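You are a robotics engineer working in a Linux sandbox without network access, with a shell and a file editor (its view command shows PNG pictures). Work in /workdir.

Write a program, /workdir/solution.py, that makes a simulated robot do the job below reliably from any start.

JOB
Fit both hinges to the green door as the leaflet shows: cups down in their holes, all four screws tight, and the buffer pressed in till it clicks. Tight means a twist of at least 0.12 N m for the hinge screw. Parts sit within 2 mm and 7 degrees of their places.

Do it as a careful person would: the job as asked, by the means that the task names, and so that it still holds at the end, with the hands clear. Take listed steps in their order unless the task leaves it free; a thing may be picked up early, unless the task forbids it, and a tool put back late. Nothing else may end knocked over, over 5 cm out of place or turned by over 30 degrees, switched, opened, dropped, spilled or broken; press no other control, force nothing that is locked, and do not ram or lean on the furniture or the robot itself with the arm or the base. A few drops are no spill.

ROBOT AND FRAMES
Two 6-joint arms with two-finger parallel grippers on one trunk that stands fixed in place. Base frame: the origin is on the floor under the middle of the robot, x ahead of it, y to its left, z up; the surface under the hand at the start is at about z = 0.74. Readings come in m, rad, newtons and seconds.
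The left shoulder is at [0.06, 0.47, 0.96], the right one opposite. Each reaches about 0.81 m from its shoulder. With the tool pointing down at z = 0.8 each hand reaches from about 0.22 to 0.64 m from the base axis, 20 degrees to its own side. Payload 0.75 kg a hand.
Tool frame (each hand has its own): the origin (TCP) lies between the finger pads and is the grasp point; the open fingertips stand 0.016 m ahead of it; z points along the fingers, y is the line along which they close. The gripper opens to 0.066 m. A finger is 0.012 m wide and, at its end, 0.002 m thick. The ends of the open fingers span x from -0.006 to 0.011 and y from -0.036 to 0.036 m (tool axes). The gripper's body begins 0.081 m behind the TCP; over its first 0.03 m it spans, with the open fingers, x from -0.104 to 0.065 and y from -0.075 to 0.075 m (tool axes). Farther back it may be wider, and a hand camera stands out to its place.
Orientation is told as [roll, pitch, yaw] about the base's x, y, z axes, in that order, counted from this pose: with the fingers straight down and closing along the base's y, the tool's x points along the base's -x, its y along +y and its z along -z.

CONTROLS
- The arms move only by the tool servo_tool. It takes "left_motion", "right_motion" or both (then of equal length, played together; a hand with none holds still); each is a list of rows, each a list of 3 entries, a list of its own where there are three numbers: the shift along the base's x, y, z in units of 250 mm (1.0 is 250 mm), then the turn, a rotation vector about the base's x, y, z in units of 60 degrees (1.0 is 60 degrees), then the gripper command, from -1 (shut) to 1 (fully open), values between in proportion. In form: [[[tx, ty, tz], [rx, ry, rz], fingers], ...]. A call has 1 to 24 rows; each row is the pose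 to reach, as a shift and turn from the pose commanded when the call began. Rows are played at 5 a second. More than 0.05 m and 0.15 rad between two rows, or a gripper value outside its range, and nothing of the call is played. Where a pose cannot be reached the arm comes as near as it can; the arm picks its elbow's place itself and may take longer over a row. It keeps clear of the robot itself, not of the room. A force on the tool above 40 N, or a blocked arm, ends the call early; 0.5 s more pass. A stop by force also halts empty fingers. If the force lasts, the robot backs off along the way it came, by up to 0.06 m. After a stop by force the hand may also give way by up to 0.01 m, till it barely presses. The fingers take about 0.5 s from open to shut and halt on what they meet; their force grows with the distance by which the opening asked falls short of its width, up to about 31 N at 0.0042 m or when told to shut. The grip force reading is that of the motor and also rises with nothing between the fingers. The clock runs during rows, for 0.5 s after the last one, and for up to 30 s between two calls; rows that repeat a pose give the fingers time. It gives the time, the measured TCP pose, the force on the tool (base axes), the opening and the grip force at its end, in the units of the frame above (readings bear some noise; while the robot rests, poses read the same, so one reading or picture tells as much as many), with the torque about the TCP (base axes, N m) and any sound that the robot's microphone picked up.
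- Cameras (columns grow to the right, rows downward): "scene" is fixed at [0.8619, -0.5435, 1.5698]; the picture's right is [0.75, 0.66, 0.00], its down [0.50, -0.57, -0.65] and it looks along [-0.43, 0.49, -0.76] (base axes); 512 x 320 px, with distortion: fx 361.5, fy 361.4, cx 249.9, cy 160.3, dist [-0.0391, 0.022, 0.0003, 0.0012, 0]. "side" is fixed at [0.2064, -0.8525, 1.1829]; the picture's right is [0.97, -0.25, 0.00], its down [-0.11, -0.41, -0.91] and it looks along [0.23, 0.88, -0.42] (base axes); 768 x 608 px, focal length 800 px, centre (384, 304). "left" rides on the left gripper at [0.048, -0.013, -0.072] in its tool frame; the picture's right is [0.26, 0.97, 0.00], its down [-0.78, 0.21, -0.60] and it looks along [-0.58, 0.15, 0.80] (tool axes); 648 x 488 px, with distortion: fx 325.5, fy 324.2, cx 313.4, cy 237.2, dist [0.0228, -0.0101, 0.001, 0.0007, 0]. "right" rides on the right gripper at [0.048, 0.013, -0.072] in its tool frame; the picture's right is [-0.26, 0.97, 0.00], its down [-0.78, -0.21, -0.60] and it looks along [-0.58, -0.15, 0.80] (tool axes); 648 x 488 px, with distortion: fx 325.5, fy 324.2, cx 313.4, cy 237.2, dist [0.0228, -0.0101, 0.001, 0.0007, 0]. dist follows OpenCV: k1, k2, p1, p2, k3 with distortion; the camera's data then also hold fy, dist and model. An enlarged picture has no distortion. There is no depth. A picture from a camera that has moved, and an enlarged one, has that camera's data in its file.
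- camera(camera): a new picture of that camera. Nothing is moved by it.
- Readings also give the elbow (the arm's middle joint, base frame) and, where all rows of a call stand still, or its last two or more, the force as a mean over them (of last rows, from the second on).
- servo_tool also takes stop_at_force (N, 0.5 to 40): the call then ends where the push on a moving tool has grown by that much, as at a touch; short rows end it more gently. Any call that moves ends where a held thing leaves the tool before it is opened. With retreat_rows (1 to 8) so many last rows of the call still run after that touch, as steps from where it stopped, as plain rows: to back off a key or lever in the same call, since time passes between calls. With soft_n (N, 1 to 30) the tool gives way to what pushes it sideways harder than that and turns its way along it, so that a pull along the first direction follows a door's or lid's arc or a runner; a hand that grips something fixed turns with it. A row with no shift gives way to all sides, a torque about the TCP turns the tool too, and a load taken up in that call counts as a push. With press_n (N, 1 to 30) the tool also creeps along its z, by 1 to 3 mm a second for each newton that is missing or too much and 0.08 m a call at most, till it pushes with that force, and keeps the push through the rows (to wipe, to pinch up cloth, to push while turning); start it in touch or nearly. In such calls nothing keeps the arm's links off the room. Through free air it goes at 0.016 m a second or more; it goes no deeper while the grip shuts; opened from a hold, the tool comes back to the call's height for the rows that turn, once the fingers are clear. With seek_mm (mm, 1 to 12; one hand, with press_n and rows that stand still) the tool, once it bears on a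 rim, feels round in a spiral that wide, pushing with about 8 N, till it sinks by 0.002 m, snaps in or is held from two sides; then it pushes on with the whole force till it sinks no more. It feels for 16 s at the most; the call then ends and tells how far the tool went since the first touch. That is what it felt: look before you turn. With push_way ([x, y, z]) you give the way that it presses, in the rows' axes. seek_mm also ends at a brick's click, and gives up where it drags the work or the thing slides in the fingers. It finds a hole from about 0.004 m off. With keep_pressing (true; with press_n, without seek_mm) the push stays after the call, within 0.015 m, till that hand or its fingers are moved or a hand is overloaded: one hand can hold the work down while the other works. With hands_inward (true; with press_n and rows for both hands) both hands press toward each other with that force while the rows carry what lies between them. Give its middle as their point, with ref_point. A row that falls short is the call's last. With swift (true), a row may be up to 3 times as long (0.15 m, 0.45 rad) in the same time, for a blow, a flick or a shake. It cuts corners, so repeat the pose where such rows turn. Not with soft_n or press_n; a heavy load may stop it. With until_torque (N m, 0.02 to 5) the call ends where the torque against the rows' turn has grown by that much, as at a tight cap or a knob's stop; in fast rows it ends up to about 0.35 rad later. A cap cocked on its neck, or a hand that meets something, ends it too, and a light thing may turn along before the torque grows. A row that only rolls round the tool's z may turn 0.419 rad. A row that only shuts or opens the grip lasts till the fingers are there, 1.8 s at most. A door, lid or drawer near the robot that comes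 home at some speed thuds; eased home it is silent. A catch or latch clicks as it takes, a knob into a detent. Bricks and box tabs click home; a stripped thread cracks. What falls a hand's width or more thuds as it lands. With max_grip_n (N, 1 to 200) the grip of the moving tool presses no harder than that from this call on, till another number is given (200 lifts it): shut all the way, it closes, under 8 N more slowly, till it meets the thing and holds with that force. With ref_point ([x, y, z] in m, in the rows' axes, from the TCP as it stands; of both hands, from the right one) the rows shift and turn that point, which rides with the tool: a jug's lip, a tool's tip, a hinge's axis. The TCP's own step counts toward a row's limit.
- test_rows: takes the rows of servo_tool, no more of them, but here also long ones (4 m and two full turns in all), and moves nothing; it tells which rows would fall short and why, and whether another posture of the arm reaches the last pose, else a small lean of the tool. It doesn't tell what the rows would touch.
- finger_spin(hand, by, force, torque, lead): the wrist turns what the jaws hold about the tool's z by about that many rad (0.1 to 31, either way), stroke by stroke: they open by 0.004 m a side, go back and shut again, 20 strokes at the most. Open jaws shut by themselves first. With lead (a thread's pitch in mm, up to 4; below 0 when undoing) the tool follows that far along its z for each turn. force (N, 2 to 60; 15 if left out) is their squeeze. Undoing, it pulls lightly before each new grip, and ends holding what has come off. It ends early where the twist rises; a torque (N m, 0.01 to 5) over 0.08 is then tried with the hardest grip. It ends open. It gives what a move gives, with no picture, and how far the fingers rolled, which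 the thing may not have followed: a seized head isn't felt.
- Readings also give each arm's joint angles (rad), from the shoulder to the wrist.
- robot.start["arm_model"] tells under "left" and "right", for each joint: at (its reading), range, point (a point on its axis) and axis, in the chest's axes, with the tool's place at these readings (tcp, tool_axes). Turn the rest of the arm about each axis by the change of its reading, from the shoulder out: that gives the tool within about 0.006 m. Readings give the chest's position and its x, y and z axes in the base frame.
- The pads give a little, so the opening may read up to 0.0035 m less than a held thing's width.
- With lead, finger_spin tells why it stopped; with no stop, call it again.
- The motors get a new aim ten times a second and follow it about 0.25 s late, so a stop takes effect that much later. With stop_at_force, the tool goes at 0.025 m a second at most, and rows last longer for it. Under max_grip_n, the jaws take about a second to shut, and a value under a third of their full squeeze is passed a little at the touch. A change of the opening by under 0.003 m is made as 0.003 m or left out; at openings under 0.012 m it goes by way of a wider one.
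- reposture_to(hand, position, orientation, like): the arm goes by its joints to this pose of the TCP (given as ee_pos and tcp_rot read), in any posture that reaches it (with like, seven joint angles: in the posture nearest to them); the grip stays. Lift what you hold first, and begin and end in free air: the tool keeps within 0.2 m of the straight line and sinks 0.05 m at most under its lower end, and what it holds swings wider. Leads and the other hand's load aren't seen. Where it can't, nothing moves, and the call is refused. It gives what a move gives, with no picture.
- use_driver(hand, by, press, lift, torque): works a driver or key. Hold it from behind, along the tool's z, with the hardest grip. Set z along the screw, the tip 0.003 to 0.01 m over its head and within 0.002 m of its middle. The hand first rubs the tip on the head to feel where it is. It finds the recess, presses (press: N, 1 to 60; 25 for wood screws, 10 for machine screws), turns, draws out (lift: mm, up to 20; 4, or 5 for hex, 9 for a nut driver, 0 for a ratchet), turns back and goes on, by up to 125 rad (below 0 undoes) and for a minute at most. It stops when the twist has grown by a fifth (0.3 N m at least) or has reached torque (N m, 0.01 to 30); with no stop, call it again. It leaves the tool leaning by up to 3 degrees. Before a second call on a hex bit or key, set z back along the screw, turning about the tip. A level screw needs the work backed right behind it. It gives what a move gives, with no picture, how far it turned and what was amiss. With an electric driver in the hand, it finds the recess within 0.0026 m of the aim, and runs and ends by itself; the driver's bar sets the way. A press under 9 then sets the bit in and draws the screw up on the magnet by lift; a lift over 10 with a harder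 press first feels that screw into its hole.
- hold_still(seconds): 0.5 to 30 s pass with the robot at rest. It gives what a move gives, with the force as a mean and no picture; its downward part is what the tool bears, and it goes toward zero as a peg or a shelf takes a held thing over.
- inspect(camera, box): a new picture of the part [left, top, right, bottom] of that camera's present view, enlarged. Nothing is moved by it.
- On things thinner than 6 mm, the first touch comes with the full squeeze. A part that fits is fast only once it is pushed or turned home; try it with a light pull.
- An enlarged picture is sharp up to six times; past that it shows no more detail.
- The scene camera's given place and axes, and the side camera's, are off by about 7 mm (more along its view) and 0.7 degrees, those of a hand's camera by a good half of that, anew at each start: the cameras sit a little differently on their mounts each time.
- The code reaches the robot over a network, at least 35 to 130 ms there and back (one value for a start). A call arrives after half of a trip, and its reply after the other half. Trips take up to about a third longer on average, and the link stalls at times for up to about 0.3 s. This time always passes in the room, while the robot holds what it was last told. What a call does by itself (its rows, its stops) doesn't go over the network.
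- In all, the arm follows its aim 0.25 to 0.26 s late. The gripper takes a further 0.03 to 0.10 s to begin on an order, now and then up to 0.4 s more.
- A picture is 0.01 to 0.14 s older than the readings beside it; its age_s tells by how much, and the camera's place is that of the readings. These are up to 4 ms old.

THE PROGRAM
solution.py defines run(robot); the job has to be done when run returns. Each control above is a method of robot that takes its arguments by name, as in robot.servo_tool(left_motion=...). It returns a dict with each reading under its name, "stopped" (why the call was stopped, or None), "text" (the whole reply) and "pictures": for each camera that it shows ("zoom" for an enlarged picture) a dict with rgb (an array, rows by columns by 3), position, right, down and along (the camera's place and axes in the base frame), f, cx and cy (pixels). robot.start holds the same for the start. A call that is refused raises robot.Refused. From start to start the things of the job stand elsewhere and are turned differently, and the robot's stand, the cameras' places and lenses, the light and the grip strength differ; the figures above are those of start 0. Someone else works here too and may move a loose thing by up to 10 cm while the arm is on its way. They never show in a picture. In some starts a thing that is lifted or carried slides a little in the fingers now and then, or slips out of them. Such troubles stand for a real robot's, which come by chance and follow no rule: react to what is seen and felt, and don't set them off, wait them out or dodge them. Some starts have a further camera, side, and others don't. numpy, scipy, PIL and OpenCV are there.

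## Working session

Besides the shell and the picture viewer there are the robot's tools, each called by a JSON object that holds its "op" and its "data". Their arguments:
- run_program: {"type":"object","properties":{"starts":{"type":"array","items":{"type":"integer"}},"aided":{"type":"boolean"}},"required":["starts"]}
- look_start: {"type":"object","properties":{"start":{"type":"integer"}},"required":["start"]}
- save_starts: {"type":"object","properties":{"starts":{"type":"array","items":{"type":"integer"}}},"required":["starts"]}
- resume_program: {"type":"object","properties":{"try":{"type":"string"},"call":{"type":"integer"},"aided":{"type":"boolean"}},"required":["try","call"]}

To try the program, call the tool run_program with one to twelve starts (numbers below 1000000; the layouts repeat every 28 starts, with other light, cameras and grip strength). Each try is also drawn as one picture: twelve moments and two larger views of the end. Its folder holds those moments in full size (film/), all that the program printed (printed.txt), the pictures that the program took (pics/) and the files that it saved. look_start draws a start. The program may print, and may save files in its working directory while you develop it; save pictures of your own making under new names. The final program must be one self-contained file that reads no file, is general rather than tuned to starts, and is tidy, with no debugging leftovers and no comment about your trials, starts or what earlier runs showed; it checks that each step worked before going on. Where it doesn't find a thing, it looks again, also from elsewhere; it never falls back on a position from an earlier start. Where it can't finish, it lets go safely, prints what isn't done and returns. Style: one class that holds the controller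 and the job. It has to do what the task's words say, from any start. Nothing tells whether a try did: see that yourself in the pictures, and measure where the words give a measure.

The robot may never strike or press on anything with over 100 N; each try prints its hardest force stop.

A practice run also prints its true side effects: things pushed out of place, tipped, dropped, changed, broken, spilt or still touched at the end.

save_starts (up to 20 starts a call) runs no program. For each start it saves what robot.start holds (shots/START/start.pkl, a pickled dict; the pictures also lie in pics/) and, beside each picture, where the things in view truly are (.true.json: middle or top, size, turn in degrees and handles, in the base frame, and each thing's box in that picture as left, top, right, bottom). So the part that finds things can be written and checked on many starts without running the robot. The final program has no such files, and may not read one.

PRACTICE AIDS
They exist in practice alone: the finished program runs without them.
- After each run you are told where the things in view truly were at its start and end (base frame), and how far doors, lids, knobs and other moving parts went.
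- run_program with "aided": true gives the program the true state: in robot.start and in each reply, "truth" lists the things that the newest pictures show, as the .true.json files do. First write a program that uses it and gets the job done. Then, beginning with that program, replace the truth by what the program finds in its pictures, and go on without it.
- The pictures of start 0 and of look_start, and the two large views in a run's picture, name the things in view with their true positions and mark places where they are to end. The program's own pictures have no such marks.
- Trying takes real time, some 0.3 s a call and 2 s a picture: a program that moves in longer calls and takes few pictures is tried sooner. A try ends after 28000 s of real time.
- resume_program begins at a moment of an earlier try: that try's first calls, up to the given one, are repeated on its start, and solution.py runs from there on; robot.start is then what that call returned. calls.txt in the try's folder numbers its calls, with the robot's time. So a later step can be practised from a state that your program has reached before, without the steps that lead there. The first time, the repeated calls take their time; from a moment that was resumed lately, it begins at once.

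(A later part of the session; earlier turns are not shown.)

```bash
cd /workdir; cat src/d_motion.py; cat dev/exp_whole.py; cat dev/hx.py
```

```text
# ----------------------------------------------------------------------------------- the job

class Fitter:
    """Drives the two arms and does the job.  A step that fails raises RuntimeError."""

    def __init__(self, robot):
        self.robot, self.readings = robot, dict(robot.start)
        self.rng = np.random.default_rng(0)
        self.table = self.door = self.driver = self.block = self.unseen = None
        self.things, self.drawn = [], np.zeros(3)
        self.surveyed, self.heard = False, set()
        self.arms = [Record(name=name, side=side, bias=np.zeros(6), mount=np.eye(4), trim=np.zeros(6),
                            opening=OPEN, held=None, grip=None, parked=False, jolted=False, views=[], tint=None,
                            lens=robot.start["pictures"][name]) for name, side in SIDES.items()]
        for arm in self.arms:
            arm.command = forward(arm.side, self.motor_aim(arm, self.joints(arm)))

    # ---- readings

    def call(self, control, **arguments):
        try:
            reply = getattr(self.robot, control)(**arguments)
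        except self.robot.Refused as refusal:
            raise RuntimeError(f"{control} was refused: {refusal}") from refusal
        self.readings.update(reply)
        self.heard |= {sound for sound in ("click", "snap") if sound in reply["text"].partition("heard:")[2]}
        return reply

    def read_pose(self, arm):
        pose = shift(self.readings[arm.name + "_ee_pos"])
        pose[:3, :3] = Rotation.from_euler("xyz", self.readings[arm.name + "_tcp_rot"]).as_matrix()
        return pose @ DOWN

    def joints(self, arm):
        """True joint angles; the pose reading refines the coarser angle readings."""
        joints = np.delete(self.readings[arm.name + "_joint angles"], 2)
        weights = np.repeat([1e4, 2e3], 3)
        jac = jacobian(arm.side, joints) * weights[:, None]
        error = offset(forward(arm.side, joints), self.read_pose(arm)) * weights
        return joints + np.linalg.solve(jac.T @ jac + np.eye(6) / 0.002 ** 2, jac.T @ error) + arm.bias

    def tool(self, arm):
        return forward(arm.side, self.joints(arm))

    def width(self, arm):
        return self.readings[arm.name + "_width"]

    # ---- moving

    def weight(self, arm, joints):
        return gravity(arm.side, joints, arm.held.kind.mass if arm.held else 0)

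    def friction(self, arm, joints):
        """By how much each joint stays behind its aim."""
        return MM * (np.array([5, 2, 2.5, 3, 3, 4]) + [0, 1.6, 1.6, 0, 0, 0] * abs(self.weight(arm, joints)))

    def motor_aim(self, arm, joints):
        """What to ask of the soft joints so that they come to rest at these true angles."""
        return joints - arm.bias - GIVE * self.weight(arm, joints) + arm.trim

    def play(self, arm, aims):
        """Send motor aims, one a row, with rows put in where a step would be too long; returns whether all ran."""
        last, poses = nearest(arm.side, arm.command, self.joints(arm) - arm.bias), []
        for aim in aims:
            step = offset(forward(arm.side, last), forward(arm.side, aim))
            count = int(max(norm(step[:3]) / 0.04, norm(step[3:]) / 0.12)) + 1
            poses.extend(forward(arm.side, np.linspace(last, aim, count + 1)[1:]))
            last = aim
        return all(self.servo(arm, poses[first:first + 24]) for first in range(0, len(poses), 24))

    def servo(self, arm, poses):
        """Command some poses and watch over the load; returns whether the arm could take them all."""
        steps = [offset(arm.command, pose) for pose in poses]
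        rows = [[(s[:3] / 0.25).tolist(), (s[3:] / (60 * DEG)).tolist(), 2 * arm.opening / OPEN - 1] for s in steps]
        reply = self.call("servo_tool", **{arm.name + "_motion": rows})
        stopped, short = reply["stopped"], "out of reach" in reply["text"]
        arm.command, arm.jolted = poses[-1], arm.jolted or short or bool(stopped)
        if stopped:
            arm.command = self.read_pose(arm)
        elif short:
            arm.command = forward(arm.side, self.motor_aim(arm, self.joints(arm)))
        if arm.held and (self.width(arm) < 0.4 * arm.grip.width or "left the tool" in (stopped or "")):
            thing, arm.held = arm.held, None
            pose = self.tool(arm) @ arm.grip.hold
            thing.pose, thing.lost = shift(0, 0, -self.gap(thing.kind, pose)) @ pose, True
            raise RuntimeError(f"the {thing.kind.name} left the fingers")
        if stopped:
            raise RuntimeError(f"the {arm.name} arm was stopped: {stopped}")
        return not short

    def fingers(self, arm, opening, rows=4):
        if opening != arm.opening:
            arm.opening = opening
            self.servo(arm, [arm.command] * rows)

    def follow(self, arm, path):
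        arm.parked = False
        return self.play(arm, [self.motor_aim(arm, joints) for joints in [*path, path[-1]]])

    def line(self, arm, goal, step=0.015):
        """Move the tool in a straight line."""
        path, start = [self.joints(arm)], self.tool(arm)
        way = offset(start, goal)
        count = int(max(norm(way[:3]) / step, norm(way[3:]) / 0.06)) + 1
        for part in np.arange(1, count + 1) / count:
            pose = shift(start[:3, 3] + way[:3] * part) @ turn(way[3:] * part) @ shift(-start[:3, 3]) @ start
            path.append(nearest(arm.side, pose, path[-1]))
        if abs(np.diff(path, axis=0)).max() > 0.5 or path[-1][2] < ELBOW_SET + 0.1 or not self.follow(arm, path[1:]):
            raise RuntimeError(f"a straight move is out of the {arm.name} arm's reach")

    def obstacles(self, *but):
        things = [thing for thing in [self.door, self.unseen, *self.things] if thing
                  and not any(thing is other for other in (*but, *(arm.held for arm in self.arms)))]
        return [(thing.pose @ pose, half) for thing in things for pose, half in thing.kind.boxes]

    def balls(self, arm):
        if not arm.held:
            return hand_balls(arm.opening)
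        load = carry(arm.grip.hold, arm.held.kind.hull)
        return np.vstack([hand_balls(arm.grip.width), np.c_[load, np.zeros(len(load))]])

    def travel(self, arm, goal, opening=OPEN):
        """Go to a posture by a free path, with the other arm out of the way; empty fingers end so far open."""
        for other in self.arms:
            if other is not arm and goal is not PARKED:
                self.park(other)
        if not arm.held and opening < arm.opening:
            self.fingers(arm, opening)
        balls, boxes, arm.trim = self.balls(arm), self.obstacles(), np.zeros(6)

        def room(joints):
            return clearance(arm.side, joints, balls, boxes)

        for _ in range(4):
            corners = route(self.joints(arm), goal, room, self.rng)
            if corners is None:
                raise RuntimeError(f"the {arm.name} arm finds no free way")
            self.follow(arm, paced(arm.side, corners, balls, room))
            arrived = abs(self.joints(arm) - goal).max() < 0.15
            if arm.jolted:
                self.take_aim(arm, goal if arrived else self.joints(arm))
            if arrived:
                return self.fingers(arm, arm.opening if arm.held else opening)
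        raise RuntimeError(f"the {arm.name} arm does not reach its posture")

    def take_aim(self, arm, joints):
        """Command the posture that the arm has outright, so that its commanded pose is known again."""
        aim = self.motor_aim(arm, joints)
        pose = forward(arm.side, aim)
        with suppress(RuntimeError):
            reply = self.call("reposture_to", hand=arm.name, position=pose[:3, 3].tolist(), like=np.insert(aim, 2, 0).tolist(),
                              orientation=Rotation.from_matrix((pose @ DOWN)[:3, :3]).as_euler("xyz").tolist())
            arm.jolted = bool(reply["stopped"])
            arm.command = self.read_pose(arm) if arm.jolted else pose

    def park(self, arm):
        if not arm.parked:
            self.travel(arm, PARKED)
            arm.parked = True

    def dab(self, arm, goal, point, way=-UP, deep=0.0, gain=0.6):
        """Draw back a little and come at a pose afresh, then aim deeper if told to.

        Every joint arrives from the same side each time, so that its friction repeats, and
        the arm's trim learns from the miss.  Returns by how much the tool's point missed.
        """
        joints = nearest(arm.side, goal, self.joints(arm))
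        weights = np.repeat([1, 0.05], 3)
        jac = jacobian(arm.side, joints, point) * weights[:, None]
        cure = np.linalg.solve(jac.T @ jac + 0.012 ** 2 * np.eye(6), jac.T) * weights
        ahead = cure[:, :3] @ way
        friction = self.friction(arm, joints)
        sense = np.where(ahead > -0.15, 1, -1)
        aim = self.motor_aim(arm, joints) + sense * friction
        clear = aim - (0.006 if deep else 0.004) * ahead - 2 * sense * friction * (abs(ahead) > 0.15)
        back = aim - (0.006 if deep else 0.004) * ahead - sense * (2 * friction + 0.003)
        depths = np.r_[-0.004, -0.002, np.linspace(0, deep, 1 + int(np.ceil(deep / 0.003)))]
        self.play(arm, ([clear, clear] if deep else []) + [back, back] + [aim + ahead * depth for depth in depths])
        error = offset(self.tool(arm), goal, point)
        miss = -error[:3]
        if deep:
            error[:3] -= way * (error[:3] @ way)
        arm.trim = arm.trim + gain * cure @ error
        return miss

    def settle(self, arm, goal, point, way=-UP, tries=3):
        """Learn the arm's trim for a pose in free air; returns whether the arm gets there."""
        for gain in (1, 0.7, 0.5, 0.4)[:tries]:
            miss = norm(self.dab(arm, goal, point, way, gain=gain))
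            if miss < 0.8 * MM:
                break
        return miss < 5 * MM

    def arrive(self, arm, goal, point, way, deep):
        """Dab at a pose until the point lands close to it; returns False if something is in the way."""
        blocked = 0
        for tried in range(6):
            miss = self.dab(arm, goal, point, way, deep)
            blocked = (blocked + 1) * (miss @ way < -4.5 * MM)
            if blocked > 1 or not blocked and norm(miss - (deep > 0) * way * (miss @ way)) < (1.2 + tried / 4) * MM:
                break
        return not blocked

    def push(self, arm, goal, point, force, rows=3):
        """Hold a pose while the joints' give presses the point down with about this force."""
        joints = nearest(arm.side, goal, self.joints(arm))
        aim = self.motor_aim(arm, joints) - GIVE * jacobian(arm.side, joints, point)[2] * force
        last = nearest(arm.side, arm.command, joints - arm.bias)
        self.play(arm, [*np.linspace(last, aim, int(abs(aim - last).max() / 0.015) + 2)[1:]] + [aim] * rows)

    def bear_down(self, arm, goal, point, force, rows=3):
        """Push straight down in line with a pose, from the height that the point has; returns how far it sank."""
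        before = carry(self.tool(arm), point)[2]
        self.push(arm, shift(0, 0, before - carry(goal, point)[2]) @ goal, point, force, rows)
        return before - carry(self.tool(arm), point)[2]

    def shove(self, arm, way):
        """Move the tool by a few mm without drawing back first."""
        joints = self.joints(arm)
        step = nearest(arm.side, shift(way) @ self.tool(arm), joints) - joints
        aim = self.motor_aim(arm, joints + step)
        self.play(arm, [aim] + [aim + np.clip(step / 0.002, -1, 1) * self.friction(arm, joints)] * 3)

    def rise(self, arm, height):
        self.line(arm, shift(0, 0, height) @ self.tool(arm))

    def postures(self, arm, tools, balls, boxes, room=(0.003, 0.014)):
        """Best posture and its cost for each run of tool poses (last axis but two) in a stack."""
        joints, cost = inverse(arm.side, tools)
        cost = cost.mean(-1) / 2 + cost[..., 0] / 2
        cost[abs(joints - joints[..., :1, :]).max((-1, -2)) > 0.7] = np.inf
        usable = np.isfinite(cost)
        if usable.any():
            space = np.hstack([clearance(arm.side, part, balls, boxes).min(-1)
                               for part in np.array_split(joints[usable], usable.sum() // 500 + 1)])
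            cost[usable] += shortfall(space, room[1], room[0])
        cost += 0.06 * abs(joints[..., 0, :] - self.joints(arm)).sum(-1) + 0.08 * abs(joints[..., 0, 3])
        return np.where((cost[0] <= cost[1])[..., None, None], *joints), cost.min(0)

from hx import *
def run(robot):
    sol.TRIES=3; sol.STEPS=45; F=Trace(robot)
    try: F.run()
    except Exception: log(traceback.format_exc()[-1200:])
    log('END',[s[0] for s in F.pending()],F.n,'calls','real %.0f'%(time.time()-F.t0),F.readings['t']); F.flush(); F.dump()
import pickle,time,json,glob,traceback,os
from sol import *
import sol
np.set_printoptions(linewidth=200,suppress=True,precision=2)
def sheet(ims,name='a',cols=4,w=384):
    ims=[cv2.resize(np.ascontiguousarray(i if i.ndim==3 else np.dstack([i]*3)),(w,int(round(w*ims[0].shape[0]/ims[0].shape[1]))),interpolation=cv2.INTER_AREA) for i in ims]
    while len(ims)%cols: ims.append(ims[0]*0)
    cv2.imwrite('/workdir/tmp/'+name+'.png',np.vstack([np.hstack(ims[i:i+cols]) for i in range(0,len(ims),cols)])[...,::-1])
def log(*a):
    with open('log.txt','a') as f: print(*a,file=f)
def save(n,o): pickle.dump(o,open(n+'.pkl','wb'))
def load(n): return pickle.load(open(n,'rb'))
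def start_no(): return int(os.getcwd().split('start')[-1])
def truths(s):
    th={}
    for f in glob.glob(f'/workdir/shots/{s%28}/pics/*.true.json'):
        for t in json.load(open(f))['things']: th[(t['name'],tuple(t['centre']))]=t
    return list(th.values())
def offline(V):
    F=Fitter.__new__(Fitter); F.things=[]; F.table=F.door=F.unseen=None; F.rng=np.random.default_rng(0)
    F.arms=[Record(name=n,side=s,bias=np.zeros(6),mount=np.eye(4),views=v,held=None,opening=OPEN,trim=np.zeros(6)) for (n,s),v in zip(SIDES.items(),V)]; return F
def draw(p,kind,T,im=None,col=(255,0,0)):
    im=p.rgb.copy() if im is None else im
    for u in edges(p,kind,T)[1]:
        if abs(u).max()<3000: cv2.circle(im,tuple(u.round().astype(int).tolist()),1,col,-1)
    return im
def true_pose(t):
    c=np.array(t['centre']); n=t['name']
    if n=='concealed hinge': K,A=HINGE,rz((t['yaw']+90)*DEG)@ry(t['tilt']*DEG)
    elif n=='hinge screw': K,A=SCREW,rz(t['yaw']*DEG)@ry(t['tilt']*DEG)
    elif n=='door buffer': K,A=BUFFER,rz(t['yaw']*DEG)@ry(t['tilt']*DEG)
    elif n=='electric cross screwdriver': return DRIVER,shift(c-[0,0,.153])@rz((t['yaw']+90)*DEG)
    elif n=='hinge block': return HINGE_BLOCK,shift(c[:2],TABLE)@rz((t['yaw']+90)*DEG)
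    elif n=='screw block': return SCREW_BLOCK,shift(c[:2],TABLE)@rz((t['yaw']+90)*DEG)
    elif n=='wall unit door': return DOOR,shift(c[:2],TABLE+BOARD)@rz((t['yaw']+90)*DEG)
    else: return None,None
    return K,shift(c-carry(A,K.middle))@A
class Dev(Fitter):
    """harness: remembers truths and pictures"""
    def __init__(s,robot):
        s.th={}; s.dabs=[]; s.pics=[]; s.n=0; super().__init__(robot); s.t0=time.time()
    def call(s,c,**a):
        r=super().call(c,**a); s.n+=1
        if c=='inspect' and 'truth' in r: s.now=r['truth']
        return r
    def picture(s,arm,point=None,size=None):
        p=super().picture(arm,point,size); s.pics.append(p); p.truth=getattr(s,'now',[]); p.point=point; p.arm=arm.name; p.n=s.n; return p
    def err(s,thing,truth=None):
        c=[(norm(carry(T,K.middle)-carry(thing.pose,K.middle)),T,t) for t in (truth or s.pics[-1].truth) for K,T in [true_pose(t)] if K is thing.kind]
        if not c: return 'no truth'
        d,T,t=min(c,key=lambda c:c[0]); K=thing.kind
        ang=np.arccos(np.clip(T[:3,2]@thing.pose[:3,2],-1,1))/DEG
        return '%s d=%s axis %.1f yaw %.1f (tilt %s)'%(K.name,((carry(thing.pose,K.middle)-carry(T,K.middle))*1e3).round(1),ang,((heading(thing.pose)-heading(T))/DEG+180)%360-180,t['tilt'])
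    def dump(s,name='state'):
        for a in s.arms: a.views=[]
        save(name,Record(arms=s.arms,things=s.things,door=s.door,driver=s.driver,block=s.block,n=s.n,dabs=s.dabs,drawn=s.drawn,table=s.table))
def relink(S):
    K={k.name:k for k in (DOOR,HINGE,SCREW,BUFFER,DRIVER,TOOL_BLOCK,HINGE_BLOCK,SCREW_BLOCK,LEAFLET)}
    for t in S.things+[S.door]: t.kind=K[t.kind.name]; t.tried=[]; t.lost=getattr(t,'lost',False); t.fast=getattr(t,'fast',False)
    return S
import functools
def traced(cls,*names):
    for n in names:
        def mk(f,n):
            def g(s,*a,**k):
                r=f(s,*a,**k); getattr(s,'on_'+n)(r,*a,**k); return r
            return g
        setattr(cls,n,mk(getattr(cls,n),n))
def mm(v): return (np.asarray(v)*1e3).round(1)
class Trace(Dev):
    verbose=True
    def lg(s,*a): log('%3d'%s.n,*a)
    def tag(s,*items):
        s.pics[-1].over=getattr(s.pics[-1],'over',[])+[(k.name,T) for k,T in items if T is not None]
    def on_examine(s,r,arm,thing,point,*a):
        s.tag((thing.kind,thing.pose))
        if not r or s.unseen is None and len(s.things)>11: s.lg('examine',thing.kind.name,mm(point).round(),r,'%.2f'%thing.score)
    def on_refine(s,r,p,thing): s.tag((thing.kind,thing.pose)); s.lg('refine',thing.kind.name,r,'%.2f'%thing.score,'pic',len(s.pics)-1)
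    def on_check_hold(s,r,arm,*a):
        s.tag((arm.held.kind,s.pics[-1].tool@arm.grip.hold)); x=untwist(shift(-arm.grip.point)@arm.grip.hold@arm.grip.tool@shift(arm.grip.point))
        s.lg('hold',r,'%.2f'%arm.held.score,'w %.1f'%(s.width(arm)*1e3),(x[:3]/DEG).round(1),mm(x[3:]),'pic',len(s.pics)-1)
    def on_fit_door(s,r,*a): s.tag((DOOR,s.door.pose)); s.lg('door',r,'%.2f'%s.door.score,mm(s.door.pose[:2,3]),'%.2f'%(heading(s.door.pose)/DEG)+s.__dict__.pop('turn',''),'pic',len(s.pics)-1)
    def on_choose_grip(s,r,thing,fg): arm,g,T,q=r; s.lg('grip',thing.kind.name,arm.name,'fine' if g.fine else 'rough','z',g.tool[:3,2].round(2),'x',g.tool[:3,0].round(1),'q',q.round(1))
    def on_dab(s,r,arm,goal,point,way=None,deep=0,**k):
        s.dabs.append((arm.name,goal,np.array(point),way,deep,k.get('gain',.6),r,arm.trim.copy(),s.joints(arm),arm.held and arm.held.kind.name,s.n))
        if s.verbose: s.lg('   dab',mm(r),'deep',deep,s.readings.get('sounds') or '')
    def on_fingers(s,r,arm,opening,*a):
        if opening==0 and not arm.held: s.lg('   shut w %.1f'%(s.width(arm)*1e3))
    def on_servo(s,r,arm,*a):
        if not r: s.lg('SHORT',[l for l in s.readings['text'].split('\n') if 'reach' in l],s.joints(arm).round(2))
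    def on_take_aim(s,r,arm,*a): s.lg('take_aim',arm.jolted)
    def on_find_driver(s,r,*a):
        s.tag((DRIVER,s.driver.pose),(BLOCK_ALONE,s.block.pose)); s.lg('driver %.2f block %.2f'%(s.driver.score,s.block.score),s.err(s.driver),'block turn %.1f'%((heading(s.block.pose)-heading(s.driver.pose))/DEG),'pic',len(s.pics)-1)
    def on_spot_driver(s,r,*a): s.lg('spot',s.err(s.driver,truths(start_no())))
    def on_survey(s,r): s.lg('survey',[s.err(t,truths(start_no())) for t in s.things+[s.door] if t.kind.flat or t.kind is HINGE])
    def on_set_down(s,r,arm,*a): s.lg('set down')
    def tr(s,name,near):
        c=[t for t in s.pics[-1].truth if t['name']==name]
        return min(((t['centre'],t['tilt']) for t in c),key=lambda t:norm(np.array(t[0])-near),default=None)
    def on_tip_over(s,r,arm,hole): s.lg('tip',None if r is None else mm(r),s.tr('hinge screw' if arm.held.kind is SCREW else 'door buffer',s.tool(arm)[:3,3]))
    def on_stands(s,r,arm,t,*a): s.tag((t.kind,t.pose)); s.lg('stands',r,'%.2f'%t.score,(t.error[:2]/DEG).round(1),mm(t.error[3:]),s.tr('hinge screw' if t.kind is SCREW else 'door buffer',t.pose[:3,3]),'pic',len(s.pics)-1)
    def on_aim_bit(s,r,arm,t):
        T=s.pics[-1].tool@arm.grip.hold; s.tag((BIT,T),(SCREW,t.pose)); s.lg('aim',r,'bit %.2f screw %.2f'%(s.driver.score,t.score),mm(T[:3,3]-carry(t.pose,RECESS)),'pic',len(s.pics)-1)
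    def on_bear_down(s,r,arm,goal,point,force,*a):
        if s.verbose: s.lg('   bear',force,'sank %.1f'%(r*1e3),mm(offset(goal,s.tool(arm),point)[:3]),'F',s.readings[arm.name+'_wrist_force'],s.readings[arm.name+'_ft_torque'][2],*[l for l in s.readings['text'].split('\n') if 'heard' in l.lower()])
    def on_push(s,r,arm,goal,point,force,*a,**k):
        if force<0: s.lg('   pull',force,mm(offset(goal,s.tool(arm),point)),'F',s.readings[arm.name+'_wrist_force'],s.readings[arm.name+'_ft_torque'])
    def on_shove(s,r,arm,way): s.lg('   shove',mm(way))
    def on_fit_flange(s,r,p,h,*a): s.tag((HINGE,h.pose)); s.turn=' hinge %.1f %s'%(heading(h.seat)/DEG,[t['yaw']+90 for t in p.truth if t['name']=='wall unit door' or t['name']=='concealed hinge' and norm(t['centre']-h.pose[:3,3])<.06])
    def on_seated(s,r,h,cup): s.tag((HINGE,h.pose)); e=getattr(h,'error',np.zeros(6)); s.lg('seated',r[0],'%.2f'%h.score,(e[:3]/DEG).round(1),mm(e[3:]),[ (t['centre'],t['yaw'],t['tilt']) for t in s.pics[-1].truth if t['name'] in ('concealed hinge','wall unit door')])
    def report(s,e): s.lg('FAIL',e)
    def follow(s,arm,path):
        st=Record(path=np.array(path),q0=s.joints(arm),side=arm.side,balls=s.balls(arm),boxes=s.obstacles(),n=s.n)
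        try: return super().follow(arm,path)
        except RuntimeError as e:
            st.q1=s.joints(arm); st.text=s.readings['text']; save('stop%d'%s.n,st); raise
    def attempt(s,m,*a):
        s.lg('STEP',s.pending()[0][0] if s.pending() else '',m.__name__,'t=%.0f real=%.0f'%(s.readings['t'],time.time()-s.t0))
        r=super().attempt(m,*a); s.flush(); return r
    def flush(s):
        for i,p in enumerate(s.pics):
            if p is not None and not getattr(p,'stored',0):
                p.stored=1; q=Record(**{**vars(p),'cache':{}}); q.rgb=cv2.imencode('.jpg',p.rgb,[1,95])[1]; save('p%03d'%i,q)
            if p is not None and i<len(s.pics)-2: s.pics[i]=None
    def restore(s,path):
        S=relink(load(path)); lens=[a.lens for a in s.arms]
        s.arms,s.things,s.door,s.driver,s.block,s.n=S.arms,S.things,S.door,S.driver,S.block,S.n; s.drawn=getattr(S,'drawn',s.drawn)
    def __init__(s,robot):
        if 'left' not in robot.start.get('pictures',{}): robot.start.setdefault('pictures',{}).update(left=None,right=None)
        super().__init__(robot)
    def check(s,name):
        pics,s.pics=s.pics,[]; s.dump(name); s.pics=pics; s.lg('CHECKPOINT',name)
traced(Trace,'push','shove','fit_flange','find_driver','spot_driver','survey','fingers','servo','take_aim','examine','refine','check_hold','fit_door','choose_grip','dab','set_down','seated','tip_over','stands','aim_bit','bear_down')
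def pic(run,i):
    p=load(glob.glob(f'/workdir/runs/{run}*')[0]+'/p%03d.pkl'%i); p.rgb=cv2.imdecode(p.rgb,1); return p
def show(run,idx,cols=4,w=480):
    K={k.name:k for k in (DOOR,HINGE,SCREW,BUFFER,DRIVER,BIT,TOOL_BLOCK,BLOCK_ALONE)}; ims=[]
    for i in idx:
        r,i=i if isinstance(i,tuple) else (run,i)
        p=pic(r,i); im=p.rgb.copy()
        for (n,T),c in zip(getattr(p,'over',[])[::-1],((255,0,0),(0,0,255),(0,255,255))): draw(p,K[n],T,im,c)
        cv2.putText(im,str(i),(5,30),0,1,(255,255,0),2); ims.append(im)
    sheet(ims,cols=cols,w=w)
def revive(run,name='state'):
    S=relink(load(glob.glob(f'/workdir/runs/{run}*')[0]+f'/{name}.pkl'))
    F=offline([[],[]]); F.arms,F.things,F.door,F.driver,F.block,F.unseen=S.arms,S.things,S.door,S.driver,S.block,None
    F.joints=lambda arm:PARKED; return F
```

```bash
cd /workdir; cat src/b_shapes.py
```

```text
# ------------------------------------------------------------------------------------ shapes

def lathe(*profile, at=(0, 0), sides=24):
    """Corners of a body turned about z from (radius, height) pairs."""
    return MM * np.array([[at[0] + r * np.cos(a), at[1] + r * np.sin(a), z]
                          for r, z in profile for a in circle(sides)])


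def cuboid(xs, ys, zs, rounding=0.0):
    corners = np.array([[x, y, z] for x in xs for y in ys for z in zs], float)
    bulge = np.vstack([np.eye(3), (1 - np.eye(3)) * 0.707]) - 1
    points = corners[:, None] + np.sign(corners - corners.mean(0))[:, None] * rounding * bulge
    return MM * np.unique(points.reshape(-1, 3), axis=0)


def pinches(frames, leans, width, opening, depth, flips=(1, -1), cost=0.0, fine=True, slant=0.0):
    """Grips across each frame's y, the fingers leaning from its -z toward its x.

    With flip 1 the camera rides on the side of the frame's z, with -1 on the other.  Only fine
    grips serve to put a thing in its final place; the camera has to see that place past the thing.
    """
    point = np.array([PAD, 0, depth * MM])
    return [Record(tool=frame @ ry(-lean * DEG) @ DOWN @ rz(np.pi * (flip * (lean or 1) > 0)) @ shift(-point),
                   point=point, span=width * MM, opening=opening * MM, cost=cost + slant * (lean - leans[0]) ** 2,
                   fine=fine and (flip > 0 or abs(lean) < 50 or norm(frame[:3, 3]) < 0.02))
            for frame in frames for lean in leans for flip in flips]


def any_way(middle, rest, width, opening, depth):
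    """Rough grips from all sides on a small thing that lies on its side; slanted ones cost more."""
    return [grip for angle in circle(16) for grip in
            pinches([shift(0, 0, middle * MM) @ inv(rest) @ rz(angle)], (0, 20, 40, 55), width, opening, depth,
                    cost=0.8 + 1.2 * np.sin(2 * angle) ** 2 + 0.5 * np.sin(angle) ** 2, fine=False)]


def touches(opening):
    """Tool poses that rest the lowest edge of the fingertips on the origin."""
    ends = np.array([[x, side * (opening / 2 + 0.001), 0.016] for x in (-0.0015, 0.009) for side in (1, -1)])
    result = []
    for lean in both_ways(8, 16, 24, 32, 40) + [0]:
        for azimuth in circle(16):
            tool = rz(azimuth) @ ry(lean * DEG) @ DOWN
            heights = carry(tool, ends)[:, 2]
            point = ends[heights < heights.min() + 0.001].mean(0)
            result.append(Record(tool=tool @ shift(-point), point=point, cost=abs(lean) / 60))
    return result


def shape(name, look, parts, marks=(), spacing=1.5 * MM, middle=None, flat=False, **more):
    """A rigid thing made of convex parts, with outlines (marks) drawn on its faces.

    Its edges are kept as points with their direction and the normals of the two faces there.
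    """
    rows, planes = [], []

    def add(a, b, first, second, outward, sharp):
        count = max(1, round(norm(b - a) / spacing))
        along = (b - a) / norm(b - a)
        outward = outward - along * (outward @ along)
        rows.extend(np.r_[a + (b - a) * (i + 0.5) / count, along, first, second, outward / norm(outward), sharp]
                    for i in range(count))

    for part in parts:
        hull = ConvexHull(part)
        planes.append(np.unique(hull.equations.round(6), axis=0))
        for i, (corners, neighbours) in enumerate(zip(hull.simplices, hull.neighbors)):
            for k, j in enumerate(neighbours):
                first, second = hull.equations[[i, j], :3]
                a, b = part[np.delete(corners, k)]
                if j > i and first @ second < 0.9999:
                    add(a, b, first, second, a - part.mean(0), look != "brass" and first @ second < 0.5)
    for outline, normal in marks:
        for a, b in zip(outline, np.roll(outline, -1, 0)):
            add(a, b, normal, normal, outline.mean(0) - a, True)
    rows, corners = np.array(rows), np.vstack(parts)
    far = ((rows[:, :3] - rows[:, :3].mean(0)) ** 2).sum(1)
    hull = [rows[0, :3]]
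    for _ in range(40):
        hull.append(rows[norm(rows[:, None, :3] - hull, axis=2).min(1).argmax(), :3])
    return Record(name=name, look=look, flat=flat, spacing=spacing, parts=parts, marks=list(marks), planes=planes, corners=corners, hull=np.array(hull),
                  points=rows[:, :3], along=rows[:, 3:6], first=rows[:, 6:9], second=rows[:, 9:12],
                  outward=rows[:, 12:15], sharp=rows[:, 15] > 0, weights=0.5 + 0.5 * far / far.mean(),
                  middle=np.array(middle) * MM if middle else (corners.min(0) + corners.max(0)) / 2,
                  size=norm(np.ptp(corners, axis=0)),
                  boxes=[(shift((p.min(0) + p.max(0)) / 2), np.ptp(p, axis=0) / 2) for p in parts], **more)


def resting(kind, attitude, x, y, level):
    """Pose of a thing turned as given, its middle over x, y and its lowest point on a level."""
    middle = carry(attitude, kind.middle)
    return shift(x - middle[0], y - middle[1], level - carry(attitude, kind.corners)[:, 2].min()) @ attitude


def attitudes(*angles):
    """Attitudes from a tilt and a roll about the thing's own z, in degrees."""
    return [ry(tilt * DEG) @ rz(roll * DEG) for tilt, roll in angles]


def both_ways(*leans):
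    return [sense * lean for lean in leans for sense in (1, -1)]


BOARD = 0.018                                             # thickness of the door and the flat blocks
CUPS = [shift(0.107, y, 0) for y in (-0.1148, 0.1148)]    # in the door's frame: x to its hinge edge
EYES = [np.array([-0.0095, y, 0]) for y in (-0.024, 0.024)]   # screw holes in the hinge's frame
CUP_DEPTH, CUP_RADIUS = 0.0115, 0.0177
PILOTS = [cup @ shift(eye) for cup in CUPS for eye in EYES]
BUFFER_HOLE = shift(-0.105, 0, 0)
RECESS = np.array([0, 0, 0.015])                          # where the bit's tip bears in a screw
TIGHT, HOME = -0.0115, -0.0095                            # depth of the tips of a tight screw and the pressed buffer
BUFFER_TOP = np.array([0, 0, 0.02])
REACH = 0.685                                             # of a cup from the nearer shoulder, seen from above

DOOR = shape(
    "door", "green", [cuboid((-130, 130), (-198.5, 198.5), (-18, 0))],
    [(lathe((17.7, 0), sides=48) + cup[:3, 3], UP) for cup in CUPS]
    + [(lathe((2.6, 0), sides=12) + carry(cup, eye), UP) for cup in CUPS for eye in EYES]
    + [(lathe((4, 0), sides=16) + BUFFER_HOLE[:3, 3], UP)], spacing=2.5 * MM, flat=True, wells=[cup[:3, 3] for cup in CUPS])

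HINGE = shape(
    "hinge", "any",
    [cuboid((11, 25.7), (-8.5, 8.5), (16.1, 74), 2.2),
     carry(shift(0.006, 0, 0) @ ry(20 * DEG), cuboid((-3.5, 3.5), (-6.8, 6.8), (0, 24))),
     lathe((15.6, -11.5), (17.1, -10), (17.1, 0), sides=32), lathe((20.2, 0), (20.2, 1.5), sides=32),
     cuboid((-18.1, -0.8), (17, 32.8), (0, 1.5)), cuboid((-18.1, -0.8), (-32.8, -17), (0, 1.5)),
     cuboid((-18.1, -13.8), (-17, 17), (0, 1.5))],
    [(lathe((3.5, 1.5), sides=16) + eye, UP) for eye in EYES] + [(lathe((14.3, 1.5), sides=32), UP)]
    + [(carry(shift(0.011, 0, z) @ ry(90 * DEG), lathe((3.4, 0), sides=16)), np.array([-1.0, 0, 0])) for z in (0.0378, 0.058)],
    rests=attitudes((0, 0), (90, 0), (90, 47), (90, -47), (114, 180)), places={0: 1.5, 1: 0},
    leanings=attitudes(*((13, roll) for roll in range(0, 360, 60)), (60, 0), (75, 0), (70, 47), (70, -47), (109, 90), (109, -90)),
    spins=both_ways(0, 12), round=False, mass=0.08, lift=0.035, back=0.05, wobble=0.07, reach=1.3, least=0.38,
    grips=pinches([shift(0.0184, 0, 0.058)], range(-85, 86, 10), 17, 44, 7)
    + pinches([shift(0.0184, 0, 0.058)], [*range(-145, -34, 10), *range(35, 106, 10)], 17, 44, 12, cost=0.3)
    + pinches([shift(0.0184, 0, 0.062) @ rz(90 * DEG)], range(-85, 86, 10), 17, 44, 7, cost=0.4)
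    + pinches([shift(0.0184, 0, 0.058) @ rz(roll * DEG) for roll in (43, -43)], range(35, 116, 10), 19, 44, 11, fine=False)
    + pinches([shift(0, 0, -0.005) @ rx(90 * DEG) @ ry(90 * DEG)], range(80, 281, 20), 13, 32, 23, cost=1.2, fine=False)
    + pinches([shift(0, 0, -0.007) @ rz(roll * DEG) for roll in (0, 43, -43)], both_ways(115, 135, 155), 34, 52, 10, cost=1.5, fine=False)
    + pinches([shift(0.0184, 0, 0.036) @ rz(roll * DEG) for roll in (0, 43, -43)], (55, 75, 90), 19, 36, 11, cost=0.7, fine=False))

SCREW = shape(
    "screw", "brass", [lathe((5.5, 13), (5.5, 15.8), (4.3, 17)), lathe((2.2, 0), (2.9, 0.9), (2.9, 13))],
    spacing=0.7 * MM, rests=[ry(76.7 * DEG), ry(np.pi)], places={0: 0}, spins=range(0, 360, 15), round=True, mass=0,
    leanings=[np.eye(4)], mouth=0.0011, wobble=0.2, reach=0.6, least=0.45, lift=0.025, back=0.035,
    grips=pinches([shift(0, 0, 0.0145)], range(32, 63, 5), 10, 24, 13, (-1,), slant=0.003)
    + pinches([shift(0, 0, 0.0145) @ rx(skew * DEG) for skew in both_ways(14)], range(32, 63, 5), 10, 24, 13, (-1,), 0.8, slant=0.003)
    + any_way(9, ry(76.7 * DEG), 12.5, 27, 13.5) + pinches([shift(0, 0, 0.0135)], (125, 140), 10, 24, 13, fine=False))

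BUFFER = shape(
    "buffer", "white", [lathe((8, 9.5), (8, 16.5), (5.8, 20)), lathe((3, 0), (4, 2), (4, 9.5))],
    spacing=0.9 * MM, rests=[ry(90 * DEG), ry(np.pi)], places={0: 0}, spins=range(0, 360, 15), round=True, mass=0,
    leanings=[np.eye(4)], mouth=-0.0004, wobble=0.2, reach=0.6, least=0.45, lift=0.025, back=0.035,
    grips=pinches([shift(0, 0, 0.014)], range(35, 71, 5), 14, 28, 12, (-1,), slant=0.002)
    + any_way(11, ry(90 * DEG), 15, 30, 12) + pinches([shift(0, 0, 0.014)], (125, 140), 14, 28, 12, fine=False))

DRIVER = shape(
    "driver", "any",
    [cuboid((-21, 21), (-21, 21), (112.3, 220.4), 5.5), lathe((7.5, 86), (15, 100), (15, 112.3)),
     cuboid((-31.3, 21), (-3.7, 3.7), (98, 106)), lathe((0.8, 0), (3.1, 6), (3.1, 86), sides=12)],
    [(MM * np.array([[-13.5, y, 125.4], [13.5, y, 125.4], [13.5, y, 190.5], [-13.5, y, 190.5]]),
      np.array([0, y / 21, 0])) for y in (-21, 21)],
    spacing=2 * MM, middle=(0, 0, 150), rests=[ry(90 * DEG), rx(90 * DEG), rx(-90 * DEG)], places={0: 0}, spins=both_ways(0, 12, 24), round=False, mass=0.37,
    leanings=[], wobble=0.09, reach=2, least=0.42, lift=0.03, back=0.05,
    grips=[grip for spin, cost in ((0, 0), (90, 0.5)) for flip in (1, -1) for lean in (55, 65, 75, 85, 95, 110, 125) for grip in
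           pinches([shift(0, 0, 0.15) @ rz(spin * DEG)], both_ways(lean), 42, 66, 6, (flip,), cost + max(85 - lean, 0) / 25)])

HANDLE = lathe(*((17, z) for z in range(114, 220, 20)), sides=8)          # points within the driver's handle
BIT = shape("bit", "any", DRIVER.parts, spacing=0.8 * MM, flat=True)      # for close views of the driver's front
FLANGE = shape("flange", "any", HINGE.parts, HINGE.marks, 0.8 * MM, flat=True)
EDGE = shape("edge", "green", DOOR.parts, spacing=MM, flat=True)
RIM = Record(planes=[ConvexHull(carry(shift(-0.005, 0, 0), lathe((36, -2), (36, 4)))).equations])
BLOCK_ALONE = shape("block", "any", [cuboid((-35, 35), (-137, 53), (-6, 64))], [(lathe((5, 64)), UP)], spacing=2 * MM)
TOOL_BLOCK = shape("tool block", "tan", BLOCK_ALONE.parts + [lathe((16, 64), (16, 190), at=(0, -84), sides=8)], spacing=1)
HINGE_BLOCK = shape("hinge block", "tan", [cuboid((-100, 100), (-55, 55), (0, 18))], spacing=4 * MM, flat=True, wells=[(-0.05, 0, 0), (0.05, 0, 0)])
SCREW_BLOCK = shape("screw block", "tan", [cuboid((-70, 70), (-45, 45), (0, 18))], spacing=4 * MM, flat=True, wells=[])
LEAFLET = shape("leaflet", "white", [carry(ry(-61 * DEG), cuboid((0, 305), (-204, 204), (-4, 0))),
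                                     cuboid((0, 170), (-204, 204), (0, 3))], spacing=6 * MM)
LEAFLET.boxes[0] = ry(-61 * DEG) @ shift(0.152, 0, -0.03), np.array([0.155, 0.205, 0.032])
TRIES, STEPS = 7, 90                                      # failures allowed in each step of the job; steps in all
DRAW = 0.09                                               # lift that frees the driver from its block and the hinges
REGRIP = 2.5                                              # cost of laying a thing down and taking it again
SURVEY = ((0.5, 0.0, -45, 15, 0), (0.62, 0.15, -30, 20, 1.5), (0.68, 0.38, -10, 20, -1.5), (0.45, 0.5, 20, 5, 0),
          (0.42, 0.22, -45, 5, 2.3))                      # for the left arm: x, y, azimuth, tilt, wrist roll
CLOSER = ((0.08, 0.1, 50, 0), (0.05, 0, 45, 2.4), (-0.06, 0.08, 30, -2.4))     # on the door: x, y, tilt, wrist roll
SPOTS = [(x, y) for x in (-0.09, -0.04, 0.02) for y in (-0.16, -0.11, -0.06, 0, 0.05, 0.11, 0.16)
         if norm([x + 0.105, y]) > 0.04 and (x < -0.05 or y > -0.08)]     # on the door, clear of holes and label


def search(*radii):
    """Sideways offsets at which to feel for a hole: its middle a few times, then rings round it."""
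    return [0 * UP] * 4 + [carry(rz(angle), [far, 0, 0]) for i, far in enumerate(radii) for angle in circle(6 + 4 * i)]


def overreach(door):
    """By how much a cup lies beyond the easy reach of the nearer arm."""
    cups = (door @ CUPS)[:, :2, 3]
    return norm(abs(cups) - SHOULDER[:2], axis=1).max() - REACH


def unseen(height):
    """Stands in for all that has not been seen yet, up to a height over the table."""
    return new(shape("unseen", "any", [cuboid((350, 1300), (-900, 900), (0, height / MM))], spacing=1), shift(0, 0, TABLE))


def new(kind, pose):
    """A thing; seat is its place in the door's frame once it is fitted."""
    return Record(kind=kind, pose=pose, seat=None, fast=False, lost=False, misses=0, tried=[], score=0)


def shaded(kind):
    """A kind as it is to be seen from the side, where the buffer is no brighter than its background."""
    return Record(**{**vars(kind), "look": "any"}) if kind is BUFFER else kind


def canonical(kind, pose):
    """A round thing's pose, rolled so that its x points down as far as it can."""
    return pose @ rz(np.arctan2(-pose[2, 1], -pose[2, 0])) if kind.round else pose


def at_rest(kind, pose):
    """The pose turned exactly to the usual way of resting that it is close to, or None."""
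    pose = canonical(kind, pose)
    middle = carry(pose, kind.middle)
    for rest in kind.rests:
        tilt = np.cross(pose[:3, :3] @ rest[2, :3], UP)
        if norm(tilt) < kind.wobble and pose[2, :3] @ rest[2, :3] > 0:
            return shift(middle) @ turn(tilt) @ shift(-middle) @ pose
    return None


def rolled(pose, degrees=range(0, 360, 15)):
    return np.array([pose @ rz(angle * DEG) for angle in degrees])


def stances(thing):
    """Poses in which a thing may be gripped: one that stands turns into the closing fingers."""
    pose = canonical(thing.kind, thing.pose)
    spins = np.array(thing.kind.spins if abs(pose[2, 2]) > 0.95 else [0])
    return rolled(pose, spins), (not thing.kind.round) * abs(spins) / 15


def runs(kind, tools, lift):
    """For each tool pose at a thing: that pose, the pose drawn back, and the pose lifted."""
    return np.stack([shift(0, 0, 0.004) @ tools, shift(0, 0, 0.004) @ tools @ shift(0, 0, -kind.back),
                     shift(0, 0, lift) @ tools], -3)
```

```bash
cd /workdir; ls runs/046_start2/ | head -80; cat runs/046_start2/log.txt | cut -c1-220 | tail -60; cat runs/046_start2/calls.txt | tail -40 | cut -c1-200
```

```text
calls.txt
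film
film.png
log.txt
p000.pkl
p001.pkl
p002.pkl
p003.pkl
p004.pkl
p005.pkl
p006.pkl
p007.pkl
p008.pkl
p009.pkl
p010.pkl
p011.pkl
p012.pkl
p013.pkl
p014.pkl
p015.pkl
p016.pkl
p017.pkl
p018.pkl
p019.pkl
p020.pkl
p021.pkl
p022.pkl
p023.pkl
p024.pkl
p025.pkl
p026.pkl
p027.pkl
p028.pkl
p029.pkl
p030.pkl
p031.pkl
p032.pkl
p033.pkl
p034.pkl
p035.pkl
p036.pkl
p037.pkl
pics
printed.txt
solution.py
state.pkl
  0 STEP find the parts and the tools g t=0 real=0
 31 spot driver d=[2.5 7.5 0. ] axis 0.0 yaw 1.4 (tilt 0)
 51 spot driver d=[-2.5  7.5  0. ] axis 0.0 yaw 5.0 (tilt 0)
 55 driver 0.64 block 0.93 driver d=[ 4.6  9.  -2.1] axis 0.5 yaw 2.2 (tilt 0) block turn -1.9 pic 16
 71 survey ['hinge block d=[-1.1  5.5 -0. ] axis 0.0 yaw 0.4 (tilt 0)', 'screw block d=[2.5 7.7 0. ] axis 0.0 yaw 0.5 (tilt 0)', 'hinge d=[-1.3  6.3 -0.4] axis 0.0 yaw 0.6 (tilt 0)', 'hinge d=[-2.3  5.4 -1.5] axis 1.3 ya
 71 STEP draw the door within reach draw_door_near t=223 real=189
 71 grip screw left rough z [ 0.97  0.   -0.23] x [0.2 0.  1. ] q [1.  0.7 1.4 0.  1.1 0.5]
 75 refine screw True 0.91 pic 24
 77    dab [-0.7  0.4 -2.9] deep 0 
 78    dab [-0.2 -0.7  0.2] deep 0 
 79    dab [-0.8  0.3 -2.1] deep 0.002 
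 80    shut w 9.5
 82 hold True 0.84 w 9.5 [ 0.6  1.2 -2. ] [-0.7  0.5 -2.1] pic 25
 84 hold True 0.75 w 9.5 [ 0.7  1.5 -2.2] [-0.7  0.5 -1.9] pic 26
 86    dab [-0.5 -0.3 -2.8] deep 0 
 87    dab [-0.7  0.6 -0.4] deep 0.003 
 91 refine screw True 0.92 pic 27
 91 set down
 91 grip screw right rough z [ 0.97  0.   -0.23] x [0.2 0.  1. ] q [0.9 0.6 1.6 0.  1.  0.5]
 96 refine screw True 0.85 pic 28
 98    dab [ 0.6  0.4 -1. ] deep 0 
 99    dab [-0.7 -0.1 -0.5] deep 0 
100    dab [-0.1 -0.3 -1.8] deep 0.002 
101    shut w 9.5
103 hold True 0.78 w 9.5 [1.2 0.7 0.3] [-1.3  0.4 -2. ] pic 29
106 hold True 0.76 w 9.5 [1.4 1.7 0.9] [-1.4  0.4 -1.8] pic 30
108    dab [ 0.4  0.9 -0.6] deep 0 
109    dab [-0.5 -0.1 -0. ] deep 0.003 
113 refine screw True 0.85 pic 31
113 set down
131 door True 0.99 [506.  105.8] 0.42 pic 33
131 door True 0.95 [504.8 105.3] 0.41 pic 33
131 FAIL the door does not slide
132 STEP draw the door within reach draw_door_near t=348 real=278
148 door True 0.99 [506.  105.7] 0.45 pic 35
148 door True 0.94 [504.9 105.4] 0.42 pic 35
148 FAIL the door does not slide
149 STEP draw the door within reach draw_door_near t=393 real=307
165 door True 0.99 [505.7 105.6] 0.44 pic 37
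165 door True 0.95 [504.7 105.4] 0.40 pic 37
165 FAIL the door does not slide
166 STEP draw the door within reach park t=438 real=338
166 STEP draw the door within reach park t=438 real=338
END ['draw the door within reach', 'fit hinge 1', 'fit hinge 2', 'set screw 3', 'set screw 4', 'set screw 1', 'set screw 2', 'tighten screw 1', 'tighten screw 2', 'tighten screw 3', 'tighten screw 4', 'set the buffer', '
129 343.4 s servo_tool
130 345.4 s servo_tool
131 345.5 s inspect
132 347.7 s servo_tool
133 353.9 s servo_tool
134 355.9 s servo_tool
135 357.5 s servo_tool
136 362.8 s servo_tool
137 364.2 s servo_tool
138 366.2 s servo_tool
139 368.7 s servo_tool
140 370.9 s servo_tool
141 372.3 s servo_tool
142 376.7 s servo_tool
143 378.3 s servo_tool
144 378.4 s inspect
145 382.9 s servo_tool
146 388.4 s servo_tool
147 390.5 s servo_tool
148 390.6 s inspect
149 393.0 s servo_tool
150 399.4 s servo_tool
151 401.4 s servo_tool
152 403.0 s servo_tool
153 408.3 s servo_tool
154 409.7 s servo_tool
155 411.7 s servo_tool
156 414.2 s servo_tool
157 416.4 s servo_tool
158 417.8 s servo_tool
159 422.2 s servo_tool
160 423.8 s servo_tool
161 423.9 s inspect
162 428.4 s servo_tool
163 433.9 s servo_tool
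164 435.9 s servo_tool
165 436.0 s inspect
166 438.4 s servo_tool
167 443.9 s servo_tool
168 446.0 s servo_tool
```

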